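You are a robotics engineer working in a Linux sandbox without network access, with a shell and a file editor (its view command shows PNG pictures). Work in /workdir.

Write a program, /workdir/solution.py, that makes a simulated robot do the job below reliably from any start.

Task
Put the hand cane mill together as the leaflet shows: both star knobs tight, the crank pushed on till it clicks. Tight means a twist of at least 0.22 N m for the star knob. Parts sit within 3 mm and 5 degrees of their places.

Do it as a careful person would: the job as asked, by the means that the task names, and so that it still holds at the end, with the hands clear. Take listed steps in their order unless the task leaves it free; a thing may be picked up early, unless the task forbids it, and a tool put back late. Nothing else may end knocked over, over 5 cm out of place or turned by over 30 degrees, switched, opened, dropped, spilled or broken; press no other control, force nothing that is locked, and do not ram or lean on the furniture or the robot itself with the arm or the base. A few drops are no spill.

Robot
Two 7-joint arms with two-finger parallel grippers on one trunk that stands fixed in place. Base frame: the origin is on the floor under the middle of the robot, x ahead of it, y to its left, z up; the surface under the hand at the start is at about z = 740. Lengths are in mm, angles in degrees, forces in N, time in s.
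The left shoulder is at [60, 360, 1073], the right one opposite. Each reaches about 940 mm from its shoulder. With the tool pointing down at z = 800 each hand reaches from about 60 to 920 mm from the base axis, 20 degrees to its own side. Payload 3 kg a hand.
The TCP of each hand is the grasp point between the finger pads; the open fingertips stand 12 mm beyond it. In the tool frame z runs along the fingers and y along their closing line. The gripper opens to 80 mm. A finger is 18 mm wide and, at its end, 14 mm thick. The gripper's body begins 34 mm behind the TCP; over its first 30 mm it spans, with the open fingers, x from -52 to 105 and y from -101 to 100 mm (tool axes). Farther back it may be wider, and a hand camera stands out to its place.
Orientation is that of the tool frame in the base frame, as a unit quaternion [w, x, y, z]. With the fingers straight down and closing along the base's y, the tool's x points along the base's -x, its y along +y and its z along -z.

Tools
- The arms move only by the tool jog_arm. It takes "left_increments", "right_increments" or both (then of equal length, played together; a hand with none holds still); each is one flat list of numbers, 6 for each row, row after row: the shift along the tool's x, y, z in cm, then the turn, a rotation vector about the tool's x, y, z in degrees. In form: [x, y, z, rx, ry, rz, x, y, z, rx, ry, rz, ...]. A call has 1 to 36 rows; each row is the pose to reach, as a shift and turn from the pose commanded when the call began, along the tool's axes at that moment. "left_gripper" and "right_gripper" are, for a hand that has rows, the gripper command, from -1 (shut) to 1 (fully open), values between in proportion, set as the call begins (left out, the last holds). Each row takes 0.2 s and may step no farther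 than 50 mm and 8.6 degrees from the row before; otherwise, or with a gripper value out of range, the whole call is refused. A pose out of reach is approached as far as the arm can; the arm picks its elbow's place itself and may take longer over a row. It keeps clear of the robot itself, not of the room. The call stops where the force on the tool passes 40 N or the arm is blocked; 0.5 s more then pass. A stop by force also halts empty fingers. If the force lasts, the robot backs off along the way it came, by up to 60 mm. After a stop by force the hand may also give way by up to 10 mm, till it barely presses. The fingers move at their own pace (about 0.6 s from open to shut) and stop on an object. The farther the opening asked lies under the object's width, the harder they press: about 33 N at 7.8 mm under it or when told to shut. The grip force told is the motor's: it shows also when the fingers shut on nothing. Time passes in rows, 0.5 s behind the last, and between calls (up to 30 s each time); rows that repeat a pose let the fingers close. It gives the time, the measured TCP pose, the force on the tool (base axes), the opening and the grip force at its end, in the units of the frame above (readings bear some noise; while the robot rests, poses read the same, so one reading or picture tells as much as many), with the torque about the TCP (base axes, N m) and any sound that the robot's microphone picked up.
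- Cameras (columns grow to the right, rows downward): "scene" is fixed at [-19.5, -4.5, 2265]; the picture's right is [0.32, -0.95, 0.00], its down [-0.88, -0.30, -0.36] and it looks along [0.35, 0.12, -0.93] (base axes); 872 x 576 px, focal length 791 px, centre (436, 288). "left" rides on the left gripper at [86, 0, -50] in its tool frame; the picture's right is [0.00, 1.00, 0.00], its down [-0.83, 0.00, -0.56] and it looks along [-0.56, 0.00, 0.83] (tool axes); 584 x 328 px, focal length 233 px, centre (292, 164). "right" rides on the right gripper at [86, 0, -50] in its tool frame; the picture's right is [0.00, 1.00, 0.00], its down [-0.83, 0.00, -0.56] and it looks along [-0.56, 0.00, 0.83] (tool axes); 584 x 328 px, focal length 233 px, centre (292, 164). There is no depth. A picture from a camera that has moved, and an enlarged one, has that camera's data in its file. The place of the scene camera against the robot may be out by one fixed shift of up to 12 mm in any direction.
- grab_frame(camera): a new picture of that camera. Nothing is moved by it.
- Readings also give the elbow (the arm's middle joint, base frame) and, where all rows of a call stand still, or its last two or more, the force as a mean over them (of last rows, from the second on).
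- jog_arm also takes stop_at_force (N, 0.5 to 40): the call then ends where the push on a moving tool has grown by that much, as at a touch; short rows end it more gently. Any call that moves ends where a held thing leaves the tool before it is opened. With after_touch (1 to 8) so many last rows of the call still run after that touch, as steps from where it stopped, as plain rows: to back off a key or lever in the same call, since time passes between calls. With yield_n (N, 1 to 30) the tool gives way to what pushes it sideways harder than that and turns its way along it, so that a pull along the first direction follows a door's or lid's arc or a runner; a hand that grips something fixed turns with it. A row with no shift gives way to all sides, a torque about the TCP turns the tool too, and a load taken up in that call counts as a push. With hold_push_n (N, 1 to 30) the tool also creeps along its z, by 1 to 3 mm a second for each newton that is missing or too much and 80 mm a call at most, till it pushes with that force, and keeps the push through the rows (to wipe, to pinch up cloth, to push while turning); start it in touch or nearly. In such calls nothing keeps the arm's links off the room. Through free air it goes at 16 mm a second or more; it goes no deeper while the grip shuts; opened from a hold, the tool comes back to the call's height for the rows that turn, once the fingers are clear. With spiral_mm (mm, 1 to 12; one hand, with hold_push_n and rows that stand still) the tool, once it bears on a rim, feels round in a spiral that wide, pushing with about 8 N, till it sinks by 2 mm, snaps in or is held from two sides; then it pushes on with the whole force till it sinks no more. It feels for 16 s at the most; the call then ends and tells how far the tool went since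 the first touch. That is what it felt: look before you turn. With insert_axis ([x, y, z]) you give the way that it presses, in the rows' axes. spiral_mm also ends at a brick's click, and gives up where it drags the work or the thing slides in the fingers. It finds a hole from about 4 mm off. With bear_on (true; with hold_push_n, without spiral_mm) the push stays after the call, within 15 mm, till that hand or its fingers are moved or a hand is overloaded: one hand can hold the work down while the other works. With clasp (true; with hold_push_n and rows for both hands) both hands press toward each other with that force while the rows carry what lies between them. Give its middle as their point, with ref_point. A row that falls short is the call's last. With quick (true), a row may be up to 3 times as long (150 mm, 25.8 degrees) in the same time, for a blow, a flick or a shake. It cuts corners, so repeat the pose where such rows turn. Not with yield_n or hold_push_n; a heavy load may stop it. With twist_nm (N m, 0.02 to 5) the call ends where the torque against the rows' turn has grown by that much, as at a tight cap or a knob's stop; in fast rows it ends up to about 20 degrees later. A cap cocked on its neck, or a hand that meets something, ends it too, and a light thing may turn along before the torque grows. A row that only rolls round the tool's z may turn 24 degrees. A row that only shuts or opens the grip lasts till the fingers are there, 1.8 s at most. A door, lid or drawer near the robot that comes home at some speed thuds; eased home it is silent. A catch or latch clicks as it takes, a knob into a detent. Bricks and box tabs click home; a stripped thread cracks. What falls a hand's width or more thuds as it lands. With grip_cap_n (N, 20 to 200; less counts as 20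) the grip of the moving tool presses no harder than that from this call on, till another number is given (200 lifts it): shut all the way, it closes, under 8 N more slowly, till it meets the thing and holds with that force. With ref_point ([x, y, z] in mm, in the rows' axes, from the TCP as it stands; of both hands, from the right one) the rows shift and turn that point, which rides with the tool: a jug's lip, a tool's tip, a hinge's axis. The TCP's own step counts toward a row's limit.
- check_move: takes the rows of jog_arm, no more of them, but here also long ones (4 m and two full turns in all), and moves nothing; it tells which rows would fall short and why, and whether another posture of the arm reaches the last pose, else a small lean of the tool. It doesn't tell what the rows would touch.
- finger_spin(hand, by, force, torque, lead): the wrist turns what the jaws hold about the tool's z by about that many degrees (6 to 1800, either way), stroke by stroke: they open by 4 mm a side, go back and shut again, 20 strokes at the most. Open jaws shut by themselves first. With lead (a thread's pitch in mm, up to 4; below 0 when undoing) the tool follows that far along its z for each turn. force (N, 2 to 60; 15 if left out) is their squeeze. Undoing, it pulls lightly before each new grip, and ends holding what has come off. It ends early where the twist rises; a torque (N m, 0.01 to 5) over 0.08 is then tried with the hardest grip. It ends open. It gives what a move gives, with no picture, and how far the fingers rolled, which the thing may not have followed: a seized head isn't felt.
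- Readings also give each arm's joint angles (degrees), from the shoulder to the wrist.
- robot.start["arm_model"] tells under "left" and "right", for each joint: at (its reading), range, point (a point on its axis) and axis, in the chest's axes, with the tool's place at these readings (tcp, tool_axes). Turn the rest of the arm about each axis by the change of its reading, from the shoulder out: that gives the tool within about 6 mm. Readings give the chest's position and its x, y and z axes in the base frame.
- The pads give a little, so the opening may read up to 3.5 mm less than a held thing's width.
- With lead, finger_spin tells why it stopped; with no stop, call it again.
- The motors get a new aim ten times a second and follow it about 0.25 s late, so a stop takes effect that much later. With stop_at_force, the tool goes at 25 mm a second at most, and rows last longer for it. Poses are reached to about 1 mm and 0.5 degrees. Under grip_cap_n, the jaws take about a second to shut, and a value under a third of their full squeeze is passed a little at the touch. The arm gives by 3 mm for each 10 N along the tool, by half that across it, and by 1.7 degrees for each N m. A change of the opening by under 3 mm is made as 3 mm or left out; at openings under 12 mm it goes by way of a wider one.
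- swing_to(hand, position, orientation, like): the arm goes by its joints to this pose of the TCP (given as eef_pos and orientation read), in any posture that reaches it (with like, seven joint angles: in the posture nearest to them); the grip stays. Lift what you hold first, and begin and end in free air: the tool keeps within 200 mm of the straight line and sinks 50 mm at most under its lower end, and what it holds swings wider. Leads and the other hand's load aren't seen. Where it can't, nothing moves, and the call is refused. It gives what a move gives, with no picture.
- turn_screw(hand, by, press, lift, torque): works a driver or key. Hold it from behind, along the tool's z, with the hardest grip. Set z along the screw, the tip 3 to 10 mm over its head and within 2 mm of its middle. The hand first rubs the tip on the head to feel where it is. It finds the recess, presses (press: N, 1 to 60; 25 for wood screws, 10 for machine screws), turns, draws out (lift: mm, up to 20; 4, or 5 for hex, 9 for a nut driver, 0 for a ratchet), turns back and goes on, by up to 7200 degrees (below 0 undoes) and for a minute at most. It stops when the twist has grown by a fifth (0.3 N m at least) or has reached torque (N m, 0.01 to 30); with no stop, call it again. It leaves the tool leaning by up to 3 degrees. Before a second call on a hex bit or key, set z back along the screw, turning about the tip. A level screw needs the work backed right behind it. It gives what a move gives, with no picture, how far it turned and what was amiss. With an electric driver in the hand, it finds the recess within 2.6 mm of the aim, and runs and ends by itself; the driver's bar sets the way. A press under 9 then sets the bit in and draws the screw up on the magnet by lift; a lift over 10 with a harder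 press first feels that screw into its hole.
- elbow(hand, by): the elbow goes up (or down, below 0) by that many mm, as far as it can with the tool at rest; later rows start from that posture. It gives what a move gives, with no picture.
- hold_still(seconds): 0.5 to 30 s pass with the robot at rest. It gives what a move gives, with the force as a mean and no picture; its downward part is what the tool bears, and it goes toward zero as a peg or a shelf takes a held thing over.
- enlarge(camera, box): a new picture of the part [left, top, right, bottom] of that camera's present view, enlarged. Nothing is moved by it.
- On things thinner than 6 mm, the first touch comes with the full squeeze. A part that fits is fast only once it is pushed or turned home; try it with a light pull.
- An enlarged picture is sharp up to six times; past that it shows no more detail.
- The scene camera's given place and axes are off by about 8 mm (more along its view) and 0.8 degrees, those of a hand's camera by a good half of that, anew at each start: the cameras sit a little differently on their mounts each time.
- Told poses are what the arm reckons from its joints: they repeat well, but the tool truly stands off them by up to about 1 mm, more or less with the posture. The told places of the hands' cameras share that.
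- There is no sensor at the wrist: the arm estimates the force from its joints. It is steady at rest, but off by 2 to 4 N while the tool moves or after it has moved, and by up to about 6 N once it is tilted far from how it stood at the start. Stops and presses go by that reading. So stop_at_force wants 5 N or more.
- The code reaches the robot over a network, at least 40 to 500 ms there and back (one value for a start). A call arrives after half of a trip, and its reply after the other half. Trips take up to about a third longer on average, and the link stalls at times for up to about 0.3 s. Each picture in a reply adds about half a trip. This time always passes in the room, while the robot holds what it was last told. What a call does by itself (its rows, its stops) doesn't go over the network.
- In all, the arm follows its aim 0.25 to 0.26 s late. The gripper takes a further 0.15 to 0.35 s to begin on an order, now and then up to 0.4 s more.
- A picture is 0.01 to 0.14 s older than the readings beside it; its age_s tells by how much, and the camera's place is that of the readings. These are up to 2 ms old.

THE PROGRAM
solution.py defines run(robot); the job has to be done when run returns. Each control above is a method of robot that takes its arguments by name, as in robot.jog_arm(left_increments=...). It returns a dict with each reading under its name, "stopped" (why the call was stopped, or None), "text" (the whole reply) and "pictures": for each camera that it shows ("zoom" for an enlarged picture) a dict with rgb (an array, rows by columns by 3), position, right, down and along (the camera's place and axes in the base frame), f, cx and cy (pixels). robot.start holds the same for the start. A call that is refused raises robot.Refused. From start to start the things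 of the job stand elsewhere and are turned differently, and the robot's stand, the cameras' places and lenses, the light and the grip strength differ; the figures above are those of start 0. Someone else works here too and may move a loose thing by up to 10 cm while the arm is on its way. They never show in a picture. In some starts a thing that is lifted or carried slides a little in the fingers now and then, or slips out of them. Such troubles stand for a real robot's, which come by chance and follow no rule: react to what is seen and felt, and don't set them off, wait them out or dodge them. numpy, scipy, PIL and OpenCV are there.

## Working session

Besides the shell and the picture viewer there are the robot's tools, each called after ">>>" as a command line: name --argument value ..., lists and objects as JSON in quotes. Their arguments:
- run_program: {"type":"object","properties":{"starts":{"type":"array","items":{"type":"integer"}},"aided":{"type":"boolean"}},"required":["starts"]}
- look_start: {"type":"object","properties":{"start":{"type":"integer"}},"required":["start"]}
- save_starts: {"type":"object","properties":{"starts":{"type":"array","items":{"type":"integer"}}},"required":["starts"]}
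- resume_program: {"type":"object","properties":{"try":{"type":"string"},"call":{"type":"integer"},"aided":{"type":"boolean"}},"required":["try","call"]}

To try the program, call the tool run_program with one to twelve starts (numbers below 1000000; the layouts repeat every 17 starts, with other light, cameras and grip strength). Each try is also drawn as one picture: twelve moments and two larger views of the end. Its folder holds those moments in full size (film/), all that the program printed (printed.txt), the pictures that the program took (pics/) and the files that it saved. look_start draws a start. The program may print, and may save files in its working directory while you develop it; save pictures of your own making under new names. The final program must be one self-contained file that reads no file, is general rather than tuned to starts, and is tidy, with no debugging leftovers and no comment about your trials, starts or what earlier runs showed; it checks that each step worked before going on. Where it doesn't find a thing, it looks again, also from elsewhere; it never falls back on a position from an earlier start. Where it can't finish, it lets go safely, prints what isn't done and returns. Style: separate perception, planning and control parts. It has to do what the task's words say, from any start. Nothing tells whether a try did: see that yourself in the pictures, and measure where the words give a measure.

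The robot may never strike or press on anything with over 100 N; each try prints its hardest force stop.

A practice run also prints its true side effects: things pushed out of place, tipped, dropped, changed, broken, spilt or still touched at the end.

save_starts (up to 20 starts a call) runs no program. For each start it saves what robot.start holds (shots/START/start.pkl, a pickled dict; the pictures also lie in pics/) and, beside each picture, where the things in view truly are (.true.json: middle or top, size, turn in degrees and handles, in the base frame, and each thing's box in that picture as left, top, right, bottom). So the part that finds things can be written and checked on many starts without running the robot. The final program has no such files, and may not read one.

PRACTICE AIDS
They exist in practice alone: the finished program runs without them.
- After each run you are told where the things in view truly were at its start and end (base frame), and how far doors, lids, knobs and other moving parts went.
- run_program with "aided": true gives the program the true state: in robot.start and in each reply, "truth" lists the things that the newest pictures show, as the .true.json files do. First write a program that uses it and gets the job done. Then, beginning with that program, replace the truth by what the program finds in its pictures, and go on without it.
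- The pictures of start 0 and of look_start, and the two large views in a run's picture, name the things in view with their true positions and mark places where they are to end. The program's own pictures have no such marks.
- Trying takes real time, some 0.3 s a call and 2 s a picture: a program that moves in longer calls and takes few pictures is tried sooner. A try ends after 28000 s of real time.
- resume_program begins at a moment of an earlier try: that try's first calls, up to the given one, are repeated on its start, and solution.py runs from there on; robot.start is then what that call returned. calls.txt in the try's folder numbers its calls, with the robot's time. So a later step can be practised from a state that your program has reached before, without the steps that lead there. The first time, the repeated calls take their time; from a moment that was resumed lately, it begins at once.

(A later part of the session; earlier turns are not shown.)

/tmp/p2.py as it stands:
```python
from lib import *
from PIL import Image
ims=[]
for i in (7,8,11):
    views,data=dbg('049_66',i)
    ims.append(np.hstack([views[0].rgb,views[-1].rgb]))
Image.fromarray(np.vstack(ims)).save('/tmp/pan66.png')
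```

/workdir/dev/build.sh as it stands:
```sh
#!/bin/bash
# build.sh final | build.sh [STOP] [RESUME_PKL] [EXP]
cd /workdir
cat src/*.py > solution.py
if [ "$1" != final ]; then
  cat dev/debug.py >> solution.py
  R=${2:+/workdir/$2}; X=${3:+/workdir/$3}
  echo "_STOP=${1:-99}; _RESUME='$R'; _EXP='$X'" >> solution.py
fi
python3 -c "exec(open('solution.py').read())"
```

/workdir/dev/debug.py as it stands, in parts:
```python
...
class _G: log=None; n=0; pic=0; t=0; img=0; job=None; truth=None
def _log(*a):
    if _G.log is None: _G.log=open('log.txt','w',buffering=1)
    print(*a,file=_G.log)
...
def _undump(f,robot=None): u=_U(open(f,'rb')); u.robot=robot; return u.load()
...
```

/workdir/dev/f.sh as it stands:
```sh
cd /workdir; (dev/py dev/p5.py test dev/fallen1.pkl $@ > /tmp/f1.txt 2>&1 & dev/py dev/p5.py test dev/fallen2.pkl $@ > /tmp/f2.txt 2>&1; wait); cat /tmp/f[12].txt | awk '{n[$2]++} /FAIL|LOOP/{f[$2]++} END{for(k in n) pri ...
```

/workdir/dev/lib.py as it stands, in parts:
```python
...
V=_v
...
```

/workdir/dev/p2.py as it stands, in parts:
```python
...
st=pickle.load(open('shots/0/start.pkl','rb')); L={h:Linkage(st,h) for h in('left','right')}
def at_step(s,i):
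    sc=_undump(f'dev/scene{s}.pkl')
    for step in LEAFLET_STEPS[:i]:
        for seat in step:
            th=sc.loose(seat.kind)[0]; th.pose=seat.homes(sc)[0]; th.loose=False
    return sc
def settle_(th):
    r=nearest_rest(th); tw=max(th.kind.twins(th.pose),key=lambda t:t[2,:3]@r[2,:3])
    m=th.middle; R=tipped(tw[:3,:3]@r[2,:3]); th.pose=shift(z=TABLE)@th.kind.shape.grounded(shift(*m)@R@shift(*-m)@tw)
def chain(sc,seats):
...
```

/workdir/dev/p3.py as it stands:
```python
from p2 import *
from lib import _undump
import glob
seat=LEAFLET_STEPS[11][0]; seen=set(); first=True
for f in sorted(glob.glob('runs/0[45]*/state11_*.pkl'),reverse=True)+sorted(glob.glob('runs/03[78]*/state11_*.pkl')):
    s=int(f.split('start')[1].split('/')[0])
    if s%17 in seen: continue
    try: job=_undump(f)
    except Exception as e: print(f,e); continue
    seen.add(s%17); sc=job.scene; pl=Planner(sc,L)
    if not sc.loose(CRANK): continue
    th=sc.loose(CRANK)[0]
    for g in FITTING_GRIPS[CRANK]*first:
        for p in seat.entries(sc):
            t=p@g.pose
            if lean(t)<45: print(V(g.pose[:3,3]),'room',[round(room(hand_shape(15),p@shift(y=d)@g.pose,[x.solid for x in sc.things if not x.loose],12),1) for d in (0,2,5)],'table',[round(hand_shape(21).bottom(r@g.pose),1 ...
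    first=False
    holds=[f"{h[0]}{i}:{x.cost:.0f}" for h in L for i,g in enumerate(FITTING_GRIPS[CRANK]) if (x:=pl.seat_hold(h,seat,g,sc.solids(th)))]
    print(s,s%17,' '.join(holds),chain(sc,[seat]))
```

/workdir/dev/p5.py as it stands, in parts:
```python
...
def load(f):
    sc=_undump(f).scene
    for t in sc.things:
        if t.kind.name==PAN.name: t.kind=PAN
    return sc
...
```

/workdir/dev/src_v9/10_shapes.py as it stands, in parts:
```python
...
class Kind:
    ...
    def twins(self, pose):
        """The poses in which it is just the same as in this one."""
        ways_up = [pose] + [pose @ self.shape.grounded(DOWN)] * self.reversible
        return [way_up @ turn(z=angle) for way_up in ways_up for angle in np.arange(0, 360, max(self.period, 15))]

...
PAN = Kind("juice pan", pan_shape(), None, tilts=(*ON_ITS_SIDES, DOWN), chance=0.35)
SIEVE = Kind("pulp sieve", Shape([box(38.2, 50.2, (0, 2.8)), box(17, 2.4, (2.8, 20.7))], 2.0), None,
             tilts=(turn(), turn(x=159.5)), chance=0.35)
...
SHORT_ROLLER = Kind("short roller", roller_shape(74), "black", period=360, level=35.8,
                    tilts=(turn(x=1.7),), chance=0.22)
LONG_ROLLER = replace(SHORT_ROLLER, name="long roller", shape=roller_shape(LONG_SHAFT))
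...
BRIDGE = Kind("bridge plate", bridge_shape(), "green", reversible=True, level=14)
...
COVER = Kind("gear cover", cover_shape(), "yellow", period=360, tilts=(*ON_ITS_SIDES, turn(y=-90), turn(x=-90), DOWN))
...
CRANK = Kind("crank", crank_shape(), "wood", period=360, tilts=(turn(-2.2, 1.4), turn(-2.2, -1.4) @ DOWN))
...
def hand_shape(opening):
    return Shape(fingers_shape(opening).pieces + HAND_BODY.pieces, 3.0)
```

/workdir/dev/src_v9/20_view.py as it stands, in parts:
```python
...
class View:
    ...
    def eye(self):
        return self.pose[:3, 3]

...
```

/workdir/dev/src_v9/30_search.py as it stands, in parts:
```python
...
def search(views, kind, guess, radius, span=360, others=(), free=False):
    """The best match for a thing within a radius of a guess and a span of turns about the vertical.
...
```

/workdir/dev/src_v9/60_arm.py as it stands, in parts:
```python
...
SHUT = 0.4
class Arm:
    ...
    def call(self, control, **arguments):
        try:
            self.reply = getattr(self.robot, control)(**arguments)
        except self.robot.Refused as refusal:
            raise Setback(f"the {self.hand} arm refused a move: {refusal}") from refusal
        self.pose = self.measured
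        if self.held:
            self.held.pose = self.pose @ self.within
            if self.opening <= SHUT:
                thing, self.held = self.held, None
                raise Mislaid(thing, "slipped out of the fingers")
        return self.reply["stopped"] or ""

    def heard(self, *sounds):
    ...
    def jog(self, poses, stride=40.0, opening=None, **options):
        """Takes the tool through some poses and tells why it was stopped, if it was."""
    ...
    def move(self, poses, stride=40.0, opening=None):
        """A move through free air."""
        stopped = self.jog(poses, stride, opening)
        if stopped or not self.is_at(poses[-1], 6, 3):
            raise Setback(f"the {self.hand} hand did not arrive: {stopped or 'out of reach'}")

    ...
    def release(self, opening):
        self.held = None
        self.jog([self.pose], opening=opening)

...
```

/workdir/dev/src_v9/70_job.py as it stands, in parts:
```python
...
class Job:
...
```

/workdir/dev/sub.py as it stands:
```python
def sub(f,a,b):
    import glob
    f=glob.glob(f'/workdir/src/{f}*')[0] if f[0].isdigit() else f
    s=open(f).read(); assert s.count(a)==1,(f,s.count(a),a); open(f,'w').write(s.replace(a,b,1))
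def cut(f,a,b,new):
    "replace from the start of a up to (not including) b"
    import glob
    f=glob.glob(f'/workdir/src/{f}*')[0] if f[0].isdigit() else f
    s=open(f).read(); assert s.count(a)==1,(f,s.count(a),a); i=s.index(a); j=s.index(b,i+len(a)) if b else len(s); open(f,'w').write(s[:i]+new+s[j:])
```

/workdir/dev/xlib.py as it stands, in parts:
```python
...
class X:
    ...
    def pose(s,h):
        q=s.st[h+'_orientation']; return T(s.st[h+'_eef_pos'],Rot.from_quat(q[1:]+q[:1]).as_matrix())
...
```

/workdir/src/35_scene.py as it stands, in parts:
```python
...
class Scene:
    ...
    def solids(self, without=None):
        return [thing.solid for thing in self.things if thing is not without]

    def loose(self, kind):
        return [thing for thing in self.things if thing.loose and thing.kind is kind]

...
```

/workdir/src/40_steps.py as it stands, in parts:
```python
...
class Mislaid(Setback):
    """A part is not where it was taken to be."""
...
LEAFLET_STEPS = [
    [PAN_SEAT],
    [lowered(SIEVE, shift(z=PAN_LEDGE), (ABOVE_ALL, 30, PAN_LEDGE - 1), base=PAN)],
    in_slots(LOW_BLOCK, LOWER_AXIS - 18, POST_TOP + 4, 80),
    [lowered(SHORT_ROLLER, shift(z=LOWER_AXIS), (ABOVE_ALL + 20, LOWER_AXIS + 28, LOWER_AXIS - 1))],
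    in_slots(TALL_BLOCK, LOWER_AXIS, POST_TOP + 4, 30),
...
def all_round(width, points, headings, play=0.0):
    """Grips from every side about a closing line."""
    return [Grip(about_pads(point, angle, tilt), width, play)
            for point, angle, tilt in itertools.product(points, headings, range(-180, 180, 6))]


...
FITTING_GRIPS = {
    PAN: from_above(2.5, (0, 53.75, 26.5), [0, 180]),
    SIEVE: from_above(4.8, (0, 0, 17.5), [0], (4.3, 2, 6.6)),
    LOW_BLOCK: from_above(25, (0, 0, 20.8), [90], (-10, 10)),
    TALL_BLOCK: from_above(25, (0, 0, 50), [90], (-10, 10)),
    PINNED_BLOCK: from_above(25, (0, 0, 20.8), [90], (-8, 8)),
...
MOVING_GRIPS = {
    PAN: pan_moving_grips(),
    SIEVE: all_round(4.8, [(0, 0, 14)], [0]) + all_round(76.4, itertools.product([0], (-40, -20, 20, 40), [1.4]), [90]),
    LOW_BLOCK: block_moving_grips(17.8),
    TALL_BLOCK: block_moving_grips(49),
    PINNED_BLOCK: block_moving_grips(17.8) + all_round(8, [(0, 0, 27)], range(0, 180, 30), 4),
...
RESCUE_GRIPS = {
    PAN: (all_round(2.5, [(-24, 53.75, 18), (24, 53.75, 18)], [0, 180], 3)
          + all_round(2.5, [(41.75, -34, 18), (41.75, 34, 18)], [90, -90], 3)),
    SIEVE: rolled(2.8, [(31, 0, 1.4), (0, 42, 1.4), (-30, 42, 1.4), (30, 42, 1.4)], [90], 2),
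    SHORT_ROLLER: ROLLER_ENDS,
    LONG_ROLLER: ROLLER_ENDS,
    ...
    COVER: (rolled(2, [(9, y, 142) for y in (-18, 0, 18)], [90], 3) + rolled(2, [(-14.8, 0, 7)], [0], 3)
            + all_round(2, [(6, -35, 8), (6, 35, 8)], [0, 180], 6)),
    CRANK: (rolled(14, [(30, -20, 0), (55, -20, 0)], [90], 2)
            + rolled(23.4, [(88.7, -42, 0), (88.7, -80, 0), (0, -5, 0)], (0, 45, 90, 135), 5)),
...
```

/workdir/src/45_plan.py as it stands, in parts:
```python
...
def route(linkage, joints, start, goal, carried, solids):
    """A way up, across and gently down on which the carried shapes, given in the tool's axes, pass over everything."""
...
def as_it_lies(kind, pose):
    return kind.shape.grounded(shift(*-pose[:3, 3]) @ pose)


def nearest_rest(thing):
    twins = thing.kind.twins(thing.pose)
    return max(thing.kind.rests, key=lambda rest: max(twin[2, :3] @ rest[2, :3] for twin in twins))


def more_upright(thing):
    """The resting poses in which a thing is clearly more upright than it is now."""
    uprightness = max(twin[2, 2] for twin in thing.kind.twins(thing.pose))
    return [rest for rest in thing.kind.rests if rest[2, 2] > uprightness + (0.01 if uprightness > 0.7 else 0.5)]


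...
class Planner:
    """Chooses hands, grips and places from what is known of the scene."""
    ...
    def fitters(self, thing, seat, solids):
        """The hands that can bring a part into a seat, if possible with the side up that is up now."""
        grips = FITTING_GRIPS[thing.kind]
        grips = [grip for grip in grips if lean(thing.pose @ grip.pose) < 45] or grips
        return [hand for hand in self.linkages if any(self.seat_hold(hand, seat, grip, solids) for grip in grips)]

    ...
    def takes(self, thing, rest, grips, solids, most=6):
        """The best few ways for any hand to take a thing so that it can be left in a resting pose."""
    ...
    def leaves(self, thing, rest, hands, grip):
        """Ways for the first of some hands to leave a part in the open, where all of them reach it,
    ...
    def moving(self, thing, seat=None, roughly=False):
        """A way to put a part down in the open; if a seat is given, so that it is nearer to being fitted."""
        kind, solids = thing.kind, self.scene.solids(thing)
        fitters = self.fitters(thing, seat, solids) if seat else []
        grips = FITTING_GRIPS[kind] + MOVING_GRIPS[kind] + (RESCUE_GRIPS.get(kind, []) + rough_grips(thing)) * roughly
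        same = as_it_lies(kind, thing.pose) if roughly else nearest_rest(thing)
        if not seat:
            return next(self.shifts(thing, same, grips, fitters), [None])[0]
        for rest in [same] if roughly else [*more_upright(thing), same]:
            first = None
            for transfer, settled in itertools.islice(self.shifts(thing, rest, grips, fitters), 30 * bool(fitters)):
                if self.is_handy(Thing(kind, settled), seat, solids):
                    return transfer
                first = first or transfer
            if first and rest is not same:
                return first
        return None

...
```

```bash
cd /workdir && cat > dev/p7.py <<'E'
import sys; A=sys.argv[1:]; sys.argv=['x','test','dev/fallen1.pkl','99']
from p5 import *
for a in A:
    n,k=a.split(':'); f,i,p,ang=pickle.load(open(f'dev/fallen{n}.pkl','rb'))[int(k)]
    sc=load(f); seat=LEAFLET_STEPS[i][0]; th=sc.loose(seat.kind)[0]; th.pose=p
    pl=Planner(sc,L); kind=th.kind; so=sc.solids(th)
    print(a,f,V(th.middle,0),V(p[2],2),'fitters',pl.fitters(th,seat,so))
    grips=FITTING_GRIPS[kind]+MOVING_GRIPS[kind]+RESCUE_GRIPS[kind]
    rest=as_it_lies(kind,p)
    T=pl.takes(th,rest,grips,so)
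    for take,hand,g in T: print(hand,take.cost,g.width,len(list(itertools.islice(pl.leaves(th,rest,[hand],g),5))))
    print(chain(sc,[seat]))
    print(V(th.middle,0),V(th.pose[2],2))
E
timeout 500 dev/py dev/p7.py 2:51 1:66; cat src/10_shapes.py | sed -n 100,215p
```

```text
2:51 runs/057_start87/state08_c536.pkl [644 45 773] [0.06 0.91 -0.41 775.02] fitters ['left', 'right']
right 12.235322540498823 10 5
left 12.25365418250315 10 5
left 13.91297389489271 10 5
right 18.193076402629693 10 5
left 18.22856207326678 10 5
left 19.320786178079775 10 5
['[sta:r2 w32 t0>0]', 'FAIL']
[644 45 773] [0.06 0.91 -0.41 775.02]
1:66 runs/057_start31245/state10_c588.pkl [587 406 774] [-0.81 -0.59 0.00 773.91] fitters ['left']
['FAIL']
[587 406 774] [-0.81 -0.59 0.00 773.91]
    A match found by searching has to beat the score that chance can give its outline."""
    name: str
    shape: Shape
    tint: str
    count: int = 1
    period: float = 180.0
    reversible: bool = False
    level: float = 0.0
    tilts: tuple = (turn(),)
    chance: float = 0.3

    @cached_property
    def patch(self):
        """The middle and the radius of the part that has the tint."""
        places, _, tints = self.shape.skin
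        places = places[tints == (self.tint or "")]
        return places.mean(0), 1.2 * np.sqrt(places.var(0).sum())

    @cached_property
    def rests(self):
        """Its poses on a level at height zero, from the right way up to upside down."""
        return [self.shape.grounded(tilt) for tilt in self.tilts]

    @cached_property
    def lies(self):
        """Its poses at any level, beginning with the one in which it is laid out."""
        return [shift(z=self.level)] * (self.level > 0) + self.rests

    def twins(self, pose):
        """The poses in which it is just the same as in this one."""
        ways_up = [pose] + [pose @ self.shape.grounded(DOWN)] * self.reversible
        return [way_up @ turn(z=angle) for way_up in ways_up for angle in np.arange(0, 360, max(self.period, 15))]

    def span(self, pose):
        """The turn about the vertical after which it looks the same, in this pose."""
        return self.period if abs(pose[2, 2]) > 0.99 else 360


ROUND = 1.0
ON_ITS_SIDES = (turn(), turn(y=90), turn(x=90))
FRAME = Kind("frame", frame_shape(), "green", period=360, chance=0.22)
PAN = Kind("juice pan", pan_shape(), None, tilts=(*ON_ITS_SIDES, DOWN), chance=0.35)
SIEVE = Kind("pulp sieve", Shape([box(38.2, 50.2, (0, 2.8)), box(17, 2.4, (2.8, 20.7))], 2.0), None,
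             tilts=(turn(), turn(x=159.5)), chance=0.35)
FULL_PAN = replace(PAN, shape=Shape(PAN.shape.pieces + [piece.moved(shift(z=PAN_LEDGE))
                                                        for piece in SIEVE.shape.pieces], 2.0))
LOW_BLOCK = Kind("low bearing block", block_shape(17.8, True, False), "brass", 2,
                 tilts=(*ON_ITS_SIDES, DOWN), chance=0.4)
TALL_BLOCK = replace(LOW_BLOCK, name="tall bearing block", shape=block_shape(49, True, True),
                     reversible=True, tilts=ON_ITS_SIDES)
PINNED_BLOCK = replace(LOW_BLOCK, name="pinned bearing block", shape=block_shape(17.8, False, True, pin=True),
                       tilts=(*ON_ITS_SIDES, turn(y=130), turn(x=143)))
SHORT_ROLLER = Kind("short roller", roller_shape(74), "black", period=360, level=35.8,
                    tilts=(turn(x=1.7),), chance=0.22)
LONG_ROLLER = replace(SHORT_ROLLER, name="long roller", shape=roller_shape(LONG_SHAFT))
BUFFER = Kind("rubber buffer", Shape([lathe([(9.6, 0), (11, 2), (11, 14), (9.6, 16)], "red")], 1.0), "red", 2, ROUND,
              reversible=True, tilts=(turn(), turn(y=90)))
BRIDGE = Kind("bridge plate", bridge_shape(), "green", reversible=True, level=14)
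KNOB = Kind("star knob", knob_shape(), "black", 2, 60, tilts=(turn(), turn(y=64), turn(y=90), DOWN))
COVER = Kind("gear cover", cover_shape(), "yellow", period=360, tilts=(*ON_ITS_SIDES, turn(y=-90), turn(x=-90), DOWN))
LABELLED_COVER = Shape(COVER.shape.pieces + [box((-16, -15.7), 30.4, (68.3, 110))], 2.5)
CRANK = Kind("crank", crank_shape(), "wood", period=360, tilts=(turn(-2.2, 1.4), turn(-2.2, -1.4) @ DOWN))
RACK = Kind("roller rack", rack_shape(), "wood", chance=0.22)
LEAFLET = Kind("leaflet", leaflet_shape(), "print", period=360, chance=0.2)
STAND = Kind("bridge stand", Shape([box(46, 29, (0, 14), "wood")], 3.0), "wood")


@dataclass(eq=False)
class Thing:
    """A thing of some kind. Its score tells how well it matched the pictures, and its evidence also how much
    of them it explained. A doubtful thing has to be looked at from several sides before it is taken."""
    kind: Kind
    pose: np.ndarray
    score: float = 0.0
    evidence: float = 0.0
    loose: bool = True
    doubtful: bool = False

    @property
    def convinces(self):
        return self.score > self.kind.chance

    @property
    def solid(self):
        return self.kind.shape, self.pose

    @property
    def middle(self):
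        return apply(self.pose, self.kind.shape.middle)

    @property
    def spot(self):
        return apply(self.pose, self.kind.patch[0])


@lru_cache(maxsize=200)
def fingers_shape(opening):
    """The fingers in the tool's axes."""
    pieces = []
    for side in SIDES:
        def span(inner, outer):
            return side * (opening / 2 + np.array([inner, outer]))
        pieces += [loft([(8.8, layer, -5.2), (8.8, layer, 9.5), (6.5, layer, 12)])
                   for layer in (span(0, 9.5), span(9.5, 14.5))]
        pieces += [loft([(9, span(7.9, 15.5), -5.2), (10.5, span(18, 26), -23)]), box(10.5, span(12, 26), (-34, -23))]
    return Shape(pieces, 1.0)


HAND_BODY = Shape([loft([(20, 100, -34), (29, 100, -60), (29, 100, -107)]), box((73, 106), 12, (-83, -50)),
                   loft([((20, 40), 5, -98), ((20, 30), 5, -90), ((74, 84), 5, -70)]), box((-52, -29), 16, (-80, -45)),
                   lathe([(44.5, -107), (44.5, -260)], sides=12), box(30, (-88, 100), (-146, -107))])


@lru_cache(maxsize=None)
def hand_shape(opening):
    return Shape(fingers_shape(opening).pieces + HAND_BODY.pieces, 3.0)
```

View /workdir/view/a.jpg

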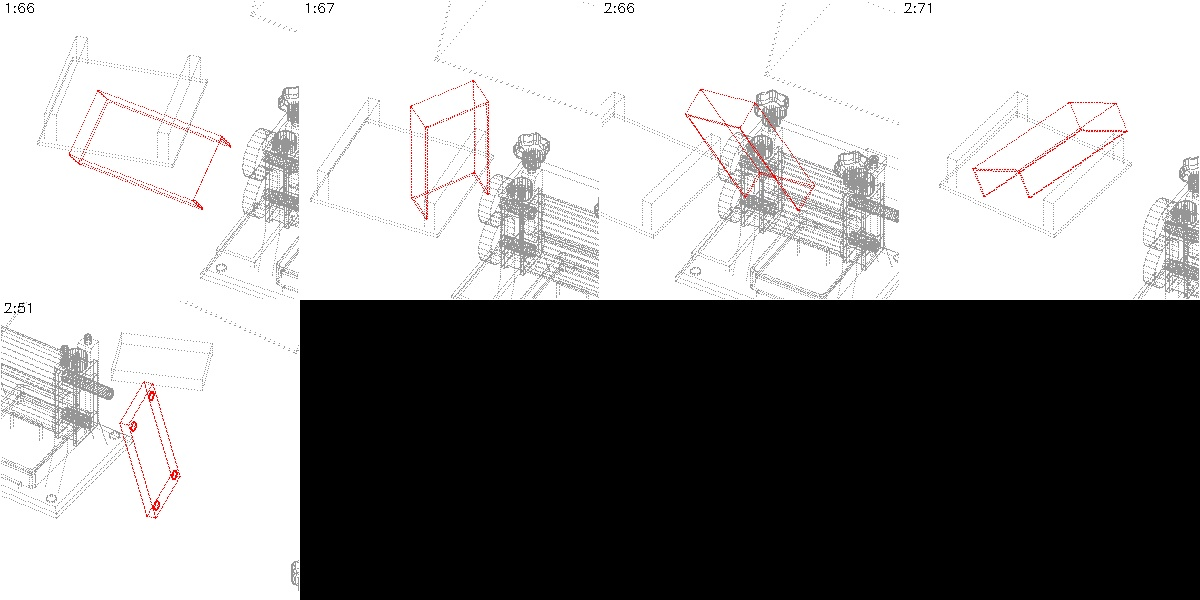

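```bash
cd /workdir && cat > /tmp/e.py <<'E'
from sub import *
sub('40','''            + all_round(2, [(6, -35, 8), (6, 35, 8)], [0, 180], 6)),''','''            + all_round(2, [(6, -35, 8), (6, 35, 8)], [0, 180], 6)
            + all_round(72, itertools.product((-13, 13), [0], (138, 72, 5)), [0, 180], 4)),''')
sub('45','''def more_upright(thing):''','''def is_propped(thing):
    """Whether a thing lies aslant, as it would not in the open."""
    return all(twin[2, :3] @ nearest_rest(thing)[2, :3] < 0.98 for twin in thing.kind.twins(thing.pose))


def more_upright(thing):''')
sub('45','''            if first and rest is not same:''','''            if first and (rest is not same or roughly and is_propped(thing)):''')
E
dev/py /tmp/e.py 2>&1 || (cp /tmp/e.py dev/e_.py && dev/py dev/e_.py); time bash dev/f.sh
```

```text
pulp_sieve 1/24; juice_pan 2/24; bridge_plate 3/24; crank 1/24; gear_cover 0/24; long_roller 0/24; short_roller 0/24; 
f1.txt:5 juice_pan [-68 115 21] a10 [pin:r4 w25 t0>0] FAIL 2s
f1.txt:11 juice_pan [-141 37 19] a7 FAIL 19s
f1.txt:14 pulp_sieve [11 162 32] a34 [sho:l2 w44 t0>2] FAIL 3s
f1.txt:48 bridge_plate [49 23 50] a55 FAIL 9s
f1.txt:52 bridge_plate [37 -86 28] a57 [sta:r5 w32 t6>6] FAIL 4s
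f1.txt:55 bridge_plate [79 -34 23] a38 [sta:r5 w32 t6>6] FAIL 2s
f2.txt:80 crank [158 -87 21] a11 FAIL 4s
real	2m29.960s
user	4m20.306s
sys	0m0.185s
```

```bash
cd /workdir && (timeout 550 dev/py dev/p3.py > /tmp/p3.txt 2>&1 & timeout 550 dev/py dev/p2.py 1 own 2 4 6 7 9 > /tmp/p2.txt 2>&1; wait); cut -c1-110 /tmp/p3.txt; cut -c1-140 /tmp/p2.txt; cat dev/x9.py dev/x6.py; cat dev/hooks.py
```

```text
[43.4 -20.0 6.4] room [9.6, 8.7, 5.7] table [np.float64(3.7)] self 13.5
[50.9 -20.0 6.6] room [10.7, 10.1, 10.1] table [np.float64(3.9)] self 16.5
[59.3 -20.0 6.8] room [11.5, 10.4, 8.7] table [np.float64(4.1)] self 20
[43.4 -20.0 -6.4] room [6.1, 6.1, 5.7] table [np.float64(3.7)] self 13.5
[50.9 -20.0 -6.6] room [7.0, 7.0, 7.0] table [np.float64(3.9)] self 16.5
[59.3 -20.0 -6.8] room [8.3, 8.3, 8.3] table [np.float64(4.1)] self 20
91 6 l0:0 l1:0 l2:0 l3:0 l4:0 l5:0 r0:0 r1:0 r2:0 r3:0 r4:0 r5:0 ['[cra:r3 w7 t3>3]', 'r4']
90 5 l0:0 l1:0 l2:0 l3:0 l4:0 l5:0 r3:0 r4:0 r5:0 ['[cra:r3 w7 t3>3]', 'l5']
88 3 l0:0 l1:0 l2:0 l3:1 l4:0 l5:0 r3:0 r4:0 r5:0 ['[cra:r3 w7 t3>3]', 'l4']
87 2 l0:0 l1:0 l2:0 l3:0 l4:0 l5:0 r1:1 r2:0 r3:0 r4:0 r5:0 ['r5']
86 1 l0:0 l1:0 l2:0 l3:0 l4:0 l5:0 r0:0 r1:0 r2:0 r3:0 r4:0 r5:0 ['r4']
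85 0 l0:0 l1:0 l2:0 l3:0 l4:0 l5:0 r0:0 r1:0 r2:0 r3:0 r4:0 r5:0 ['r4']
83 15 l0:0 l1:0 l2:0 l3:0 l4:0 l5:0 r1:0 r2:0 r3:0 r4:0 r5:0 ['r4']
82 14 l0:0 l1:0 l2:0 l3:0 l4:0 l5:0 r3:0 r4:0 r5:0 ['[cra:r3 w7 t3>3]', 'l4']
81 13 l0:0 l1:0 l2:0 l3:0 l4:0 l5:0 r0:0 r1:0 r2:0 r3:0 r4:0 r5:0 ['r4']
80 12 l0:0 l1:0 l2:0 l3:0 l4:0 l5:0 r0:0 r1:0 r2:0 r3:0 r4:0 r5:0 ['r4']
31245 16 l0:0 l1:0 l2:0 l3:0 l4:0 l5:0 r0:0 r1:0 r2:0 r3:0 r4:0 r5:0 ['r4']
79 11 l0:0 l1:0 l2:0 l3:0 l4:0 l5:0 r0:0 r1:0 r2:0 r3:0 r4:0 r5:0 ['[cra:r3 w7 t3>3]', 'r4']
78 10 l0:0 l1:0 l2:0 l3:0 l4:0 l5:0 r0:1 r1:0 r2:0 r3:0 r4:0 r5:0 ['r4']
77 9 l0:0 l1:0 l2:0 l3:0 l4:0 l5:0 r0:0 r1:0 r2:0 r3:0 r4:0 r5:0 ['r4']
76 8 l0:0 l1:0 l2:0 l3:0 l4:0 l5:0 r2:0 r3:0 r4:0 r5:0 ['r4']
75 7 l0:0 l1:0 l2:0 l3:0 l4:0 l5:0 r0:0 r1:0 r2:0 r3:0 r4:0 r5:0 ['[cra:r3 w7 t5>5]', 'r4']
72 4 l0:0 l1:0 l2:0 l3:0 l4:0 l5:0 r0:0 r1:0 r2:0 r3:0 r4:0 r5:0 ['r4']
Traceback (most recent call last):
  File "/workdir/dev/p2.py", line 30, in <module>
    s=rng.integers(12); sc=at_step(s,i); seats=list(LEAFLET_STEPS[i])
                           ~~~~~~~^^^^^
  File "/workdir/dev/p2.py", line 7, in at_step
    th=sc.loose(seat.kind)[0]; th.pose=seat.homes(sc)[0]; th.loose=False
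       ~~~~~~~~~~~~~~~~~~~^^^
IndexError: list index out of range
for arm in job.arms.values():
    arm.reply=robot.start; arm.pose=arm.measured
pan=job.scene.loose(PAN)[0]; pan.pose=shift(*job.scene.frame.middle)@shift(z=100); job.scene.forget(pan)
job.park_both()
job.do_step(job.open_seats()); job.do_step(job.open_seats()); job.park_both()
_gr=Arm.grasp
def _g2(self,thing,grip):
    r=_gr(self,thing,grip)
    if r and thing.kind is CRANK:
        self.jog([self.pose],opening=0,grip_cap_n=24)
    return r
Arm.grasp=_g2
_hop=Arm.hop
def _h2(self,pose,opening):
    _log('hop before',_shot('hop',self.look(),[]))
    r=_hop(self,pose,opening)
    _log('hop after',r,_shot('hop',self.look(),[]))
    return r
Arm.hop=_h2
del LEAFLET_STEPS[10]; del LEAFLET_STEPS[7:10]; del LEAFLET_STEPS[3]; del LEAFLET_STEPS[0:2]
def _state(s,seats):
    _G.job=s; i=[k for k,x in enumerate(LEAFLET_STEPS) if seats[0] in x][0]
    if all(x in s.filled for x in seats): return
    s.__dict__.pop('prepare',None); _dump(s,f'state{i:02d}_c{_G.n}.pkl'); _log(f'==== STEP {i} {seats[0].kind.name} call {_G.n} t {_G.t}')
    if i>=_STOP: raise SystemExit('stop')
_wrap(Job,'do_step',_state)
_wrap(Job,'prepare',lambda s:setattr(_G,'job',s))
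_wrap(Setback,'__init__',lambda s,*a:_log('!! SETBACK',*a))
_wrap(Scene,'take_stock',None,lambda r,b,s,c,v:_log('stock',c.name,_shot('stock',[v],s.solids()+s.strangers),' '.join(f"{t.kind.name[:4]}{t.score*100:.0f}" for t in s.things),'strangers',[(_v(sh.middle[:2],0),round(sh.radius)) for sh,_ in s.strangers]))
_wrap(Scene,'refresh',lambda s,*a:list(s.things),lambda r,b,s,c,v:[_log('refresh',c.name,'gone' if t in b else 'new',t.kind.name,_v(t.middle,0),'%.2f'%t.score,'up',_v(t.pose[2,:3]),_tr(t)) for t in b+s.things if (t in b)!=(t in s.things)])
_wrap(globals(),'calibrate',None,lambda r,b,views,fr:_log('calib',_v(unscrew(r[0]),2),'frame',_v(unscrew(r[1]),2),'score %.2f'%rated(views,FRAME,r[1]).score,_shot('cal',views,[(FRAME.shape,r[1])],fr)))
_wrap(Camera,'align',None,lambda r,b,c,*a:_log('align',r,_v(unscrew(c.correction),2)))
_wrap(Scene,'inspect',None,lambda r,b,s,views,th:_log('inspect',th.kind.name[:6],'' if r.kind is th.kind else '->'+r.kind.name,'%.2f'%r.score,_d(th.pose,r.pose),_tr(r),_shot('insp',views,[r.solid],(s,th))))
_wrap(globals(),'held_pose',None,lambda r,b,views,th,tool,op,others:_log('held',th.kind.name[:6],'%.2f'%r.score,_v(unscrew(inverse(tool)@r.pose@inverse(th.pose)@tool)),_tr(r),_shot('held',views,[r.solid],(th,tool,others))))
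_wrap(Scene,'remeasure',None,lambda r,b,s,views,th:_log('remeasure',th.kind.name[:6],r is not th.pose,_d(th.pose,r)))
_wrap(Scene,'touch_up',lambda s,v,th:th.pose,lambda r,b,s,views,th:_log('touch_up',th.kind.name[:6],_d(b,th.pose)))
_wrap(Scene,'confirm',lambda s,v,th,*a:th.pose,lambda r,b,s,views,th,*a:_log('confirm',th.kind.name[:6],r,'%.2f'%th.score,'vis %.2f'%share_in_sight(views[0].eye,th,s.solids(th)+views[0].blockers),_d(b,th.pose),_tr(th),_shot('conf',views,[th.solid],(s,th,b))))
_wrap(Scene,'leads',None,lambda r,b,s,views,kind,place:_log('leads',kind.name[:6],[_v(p,0) for p in r],_shot('leads',views,[],(s,kind))))
_wrap(Scene,'identify',None,lambda r,b,s,views,kind,spot,g:_log('identify',kind.name[:6],_v(spot,0),r,*((s.things[-1].kind.name[:6],'%.2f'%s.things[-1].score,_v(s.things[-1].middle,0),'up',_v(s.things[-1].pose[2,:3],2),_tr(s.things[-1])) if r else ()),_shot('id',views,[s.things[-1].solid]*int(r),(s,kind,spot,g,r))))
_wrap(Planner,'next_transfer',None,lambda p,b,*a:_log('PLAN',p.thing.kind.name,p.hand,'seat' if p.seat else 'MOVE','from',_v(p.take.pose[:2,3],0),'to',_v(p.leave.pose[:3,3],0),'cost %.0f+%.0f'%(p.take.cost,p.leave.cost),'w',p.grip.width,'lean %.0f'%lean(p.take.pose@p.grip.pose)))
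_wrap(Scene,'pan_error',None,lambda r,b,*a:_log('pan_error',_v(r)))
```

```bash
cd /workdir && python3 - <<'E'
s=open('dev/p2.py').read()
a=s.index('def at_step'); b=s.index('def settle_')
s=s[:a]+'''def at_step(s,i):
    import glob
    fs=sorted(glob.glob(f'runs/057*/state{i:02d}_*.pkl')); sc=_undump(fs[s%len(fs)]).scene
    for t in sc.things:
        if t.kind.name==PAN.name: t.kind=PAN
    return sc
'''+s[b:]
open('dev/p2.py','w').write(s)
E
(timeout 550 dev/py dev/p2.py 2 frame 2 4 6 7 9 10 > /tmp/p3.txt 2>&1 & timeout 550 dev/py dev/p2.py 1 own 2 4 6 7 9 10 > /tmp/p2.txt 2>&1; wait); wc -l /tmp/p[23].txt; grep -h "FAIL\|LOOP\|Error" /tmp/p[23].txt | cut -c1-200; awk '{t=$NF; sub("s","",t); if (t+0>15) print}' /tmp/p[23].txt | cut -c1-150
```

```text
  48 /tmp/p2.txt
  48 /tmp/p3.txt
  96 total
star k 3 s 5 [554 105] FAIL 18s
star k 3 s 5 [554 105] FAIL 18s
```

```bash
cd /workdir && cat > dev/x10.py <<'E'
# practice only: the program itself opens its fingers once on the way with some large parts, to test the recovery
_rng=np.random.default_rng(int(abs(sum(_G.start_pos))*10)) if hasattr(_G,'start_pos') else np.random.default_rng()
_todo=[COVER,CRANK,BRIDGE,[SHORT_ROLLER,LONG_ROLLER,SIEVE][_rng.integers(3)]]
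_carry=Job.carry
def _c2(self,arm,goal,opening=None):
    if arm.held and arm.held.kind in _todo and self.transfer.seat:
        _todo.remove(arm.held.kind)
        carried=[(hand_shape(round(arm.opening)),np.eye(4)),(arm.held.kind.shape,arm.within)]
        way=route(arm.linkage,arm.joints,arm.pose,goal,carried,self.scene.solids(arm.held)+self.scene.strangers)
        k=int(_rng.uniform(0,.45)*len(way)); _log('TEST RELEASE',arm.held.kind.name,k,len(way))
        if k>1: arm.move(way[:k])
        th=arm.held; arm.release(min(80,arm.opening+25)); arm.jog([arm.pose]*3)
        raise Mislaid(th,'was let go (test)')
    _carry(self,arm,goal,opening)
Job.carry=_c2
E
grep -h -B3 "slipped out" runs/057*/log.txt | cut -c1-110 | head -60; bash dev/build.sh
```

```text
  135 252s l jog_a n15 {'stop_at_force': 8.0} [483.0 514.6 758.2] F [-1 2 -0] M [-0.39 0.10 -0.32] w 18.9 q [-
  136 254s l jog_a n1 {'grip_cap_n': 200, 'gripper': -1.0} [482.9 514.7 758.1] F [-1 2 -0] M [-0.41 0.07 -0.31
  137 256s l jog_a n5  [483.0 514.4 823.1] F [-1 2 -3] M [-0.13 -0.04 0.06] w 0.0 q [2 14 -19 146 13 21 -106] 
!! SETBACK the pulp sieve slipped out of the fingers
--
  263 550s r jog_a n1 {'grip_cap_n': 200, 'gripper': -1.0} [660.1 -268.4 790.2] F [1 1 -0] M [-0.23 0.14 -0.03
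  264 552s r jog_a n5  [659.9 -269.3 854.7] F [2 1 -4] M [-0.14 0.15 -0.21] w 24.9 q [8 28 0 115 -0 38 16] 
  265 554s r jog_a n19  [671.3 -191.8 994.8] F [1 1 -0] M [-0.25 -0.02 -0.03] w 0.0 q [13 19 3 104 -1 57 22] #
!! SETBACK the tall bearing block slipped out of the fingers
--
  632 1658s l jog_a n22  [634.3 614.6 959.5] F [0 0 1] M [0.03 -0.22 0.08] w 21.6 q [-36 21 13 108 -6 52 -50] 
!! SETBACK the left hand did not arrive: stopped in row 20 (left hand): the held thing left the tool; the comm
  633 1664s l jog_a n21  [835.2 543.7 923.7] F [2 0 -0] M [0.01 0.07 -0.05] w 0.0 q [-15 61 4 45 -3 74 22] 
!! SETBACK the gear cover slipped out of the fingers
--
  662 1743s l jog_a n18  [550.2 391.9 1110.2] F [1 1 1] M [-0.02 0.01 0.00] w 10.4 q [-16 -12 12 126 3 66 -70]
!! SETBACK the left hand did not arrive: stopped in row 11 (left hand): the held thing left the tool; the comm
  663 1746s l jog_a n11  [444.2 483.7 930.4] F [2 -3 0] M [0.35 0.05 0.04] w 0.0 q [-24 -11 6 154 2 36 -49] 
!! SETBACK the gear cover slipped out of the fingers
--
  87 152s l jog_a n14 {'stop_at_force': 8.0} [603.8 628.7 757.5] F [-0 -1 0] M [0.14 -0.02 -0.05] w 18.5 q [-2
  88 154s l jog_a n1 {'grip_cap_n': 200, 'gripper': -1.0} [603.8 628.7 757.6] F [-0 -1 1] M [0.16 -0.05 -0.05]
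  89 156s l jog_a n5  [602.6 628.7 812.3] F [2 -0 -1] M [0.02 0.14 -0.13] w 0.0 q [-21 32 -5 114 5 34 -55] ## 
!! SETBACK the pulp sieve slipped out of the fingers
--
  346 647s r jog_a n15 {'stop_at_force': 8.0} [428.1 279.4 761.2] F [1 -0 -1] M [-0.03 0.04 0.00] w 38.6 q [54
  347 648s r jog_a n1 {'grip_cap_n': 200, 'gripper': -1.0} [428.1 279.4 761.2] F [1 0 -1] M [-0.03 0.02 0.01] 
  348 650s r jog_a n5  [428.0 279.2 825.9] F [-0 -2 -1] M [0.21 0.01 -0.14] w 0.0 q [54 52 9 77 -8 52 -101] ##
!! SETBACK the pinned bearing block slipped out of the fingers
--
  438 855s l jog_a n36  [424.4 -117.3 992.5] F [1 1 0] M [-0.22 -0.13 -0.35] w 17.4 q [64 18 1 112 -53 68 -56]
!! SETBACK the left hand did not arrive: stopped in row 7 (left hand): the held thing left the tool; the comma
  439 860s l jog_a n22  [424.8 -117.4 810.8] F [2 0 0] M [-0.09 -0.20 -0.13] w 0.0 q [64 38 -0 109 -61 58 -41]
!! SETBACK the pinned bearing block slipped out of the fingers
--
  672 1658s l jog_a n1 {'grip_cap_n': 200, 'gripper': -1.0} [485.1 592.4 885.2] F [2 -3 1] M [0.32 0.10 -0.17]
  673 1659s l jog_a n5  [484.7 592.8 951.0] F [0 -1 -3] M [0.11 -0.05 -0.16] w 71.8 q [-27 -1 -2 139 -0 41 92]
  674 1663s l jog_a n28  [522.0 539.4 1110.6] F [1 -2 1] M [0.11 0.12 -0.21] w 0.0 q [-23 -11 2 125 0 66 54] #
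!! SETBACK the gear cover slipped out of the fingers
```

```bash
cd /workdir && python3 - <<'E'
import glob,re
n=0
for f in sorted(glob.glob('runs/0[3-5]*/log.txt')):
    L=[l for l in open(f) if re.match(r'  \d+ \d+s',l)]
    for i,l in enumerate(L[:-1]):
        if 'left the tool' in l:
            w=float(re.search(r' w ([\d.]+)',l)[1]); w2=float(re.search(r' w ([\d.]+)',L[i+1])[1]); w0=float(re.search(r' w ([\d.]+)',L[i-1])[1]); n+=1
            if w>0.4: print(f[5:18],w0,w,w2,'gripper' in L[i+1])
print(n)
E
```

```text
037_start17/l 71.7 18.3 0.0 False
037_start30/l 71.8 53.4 0.0 False
038_start26/l 42.1 20.0 0.0 False
038_start33/l 71.8 32.1 0.0 False
043_start5796 57.8 37.5 0.0 False
048_start59/l 71.8 34.6 0.0 False
048_start60/l 37.8 22.2 0.0 False
048_start60/l 37.5 9.0 0.0 False
048_start73/l 57.9 5.6 0.0 False
049_start59/l 37.6 27.6 0.0 False
049_start59/l 72.0 22.1 0.0 False
049_start67/l 37.5 27.6 0.0 False
049_start70/l 71.8 61.9 0.0 False
050_start67/l 42.2 31.9 0.0 False
050_start74/l 71.8 12.5 0.0 False
054_start3/lo 23.8 10.1 0.0 False
054_start3/lo 23.4 11.3 0.0 False
054_start3/lo 23.4 6.2 0.0 False
054_start3/lo 23.4 5.1 0.0 False
054_start3124 23.6 17.4 0.0 False
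054_start3124 22.0 16.1 0.0 False
054_start3124 23.6 0.6 0.0 False
056_start3/lo 37.4 27.7 0.0 False
057_start87/l 31.6 21.6 0.0 False
057_start87/l 71.7 10.4 0.0 False
057_start88/l 37.6 13.0 51.9 True
057_start93/l 37.7 17.4 0.0 False
102
```

```bash
cd /workdir && cat > dev/e_.py <<'E'
from sub import *
sub('60','''        if self.held:
            self.held.pose = self.pose @ self.within
            if self.opening <= SHUT:
                thing, self.held = self.held, None
                raise Mislaid(thing, "slipped out of the fingers")
        return self.reply["stopped"] or ""
''','''        stopped = self.reply["stopped"] or ""
        if self.held:
            self.held.pose = self.pose @ self.within
            if self.opening <= SHUT or "left the tool" in stopped:
                thing, self.held = self.held, None
                raise Mislaid(thing, "slipped out of the fingers")
        return stopped
''')
E
dev/py dev/e_.py; bash dev/build.sh 99 "" dev/x10.py
```

```text
(no output)
```

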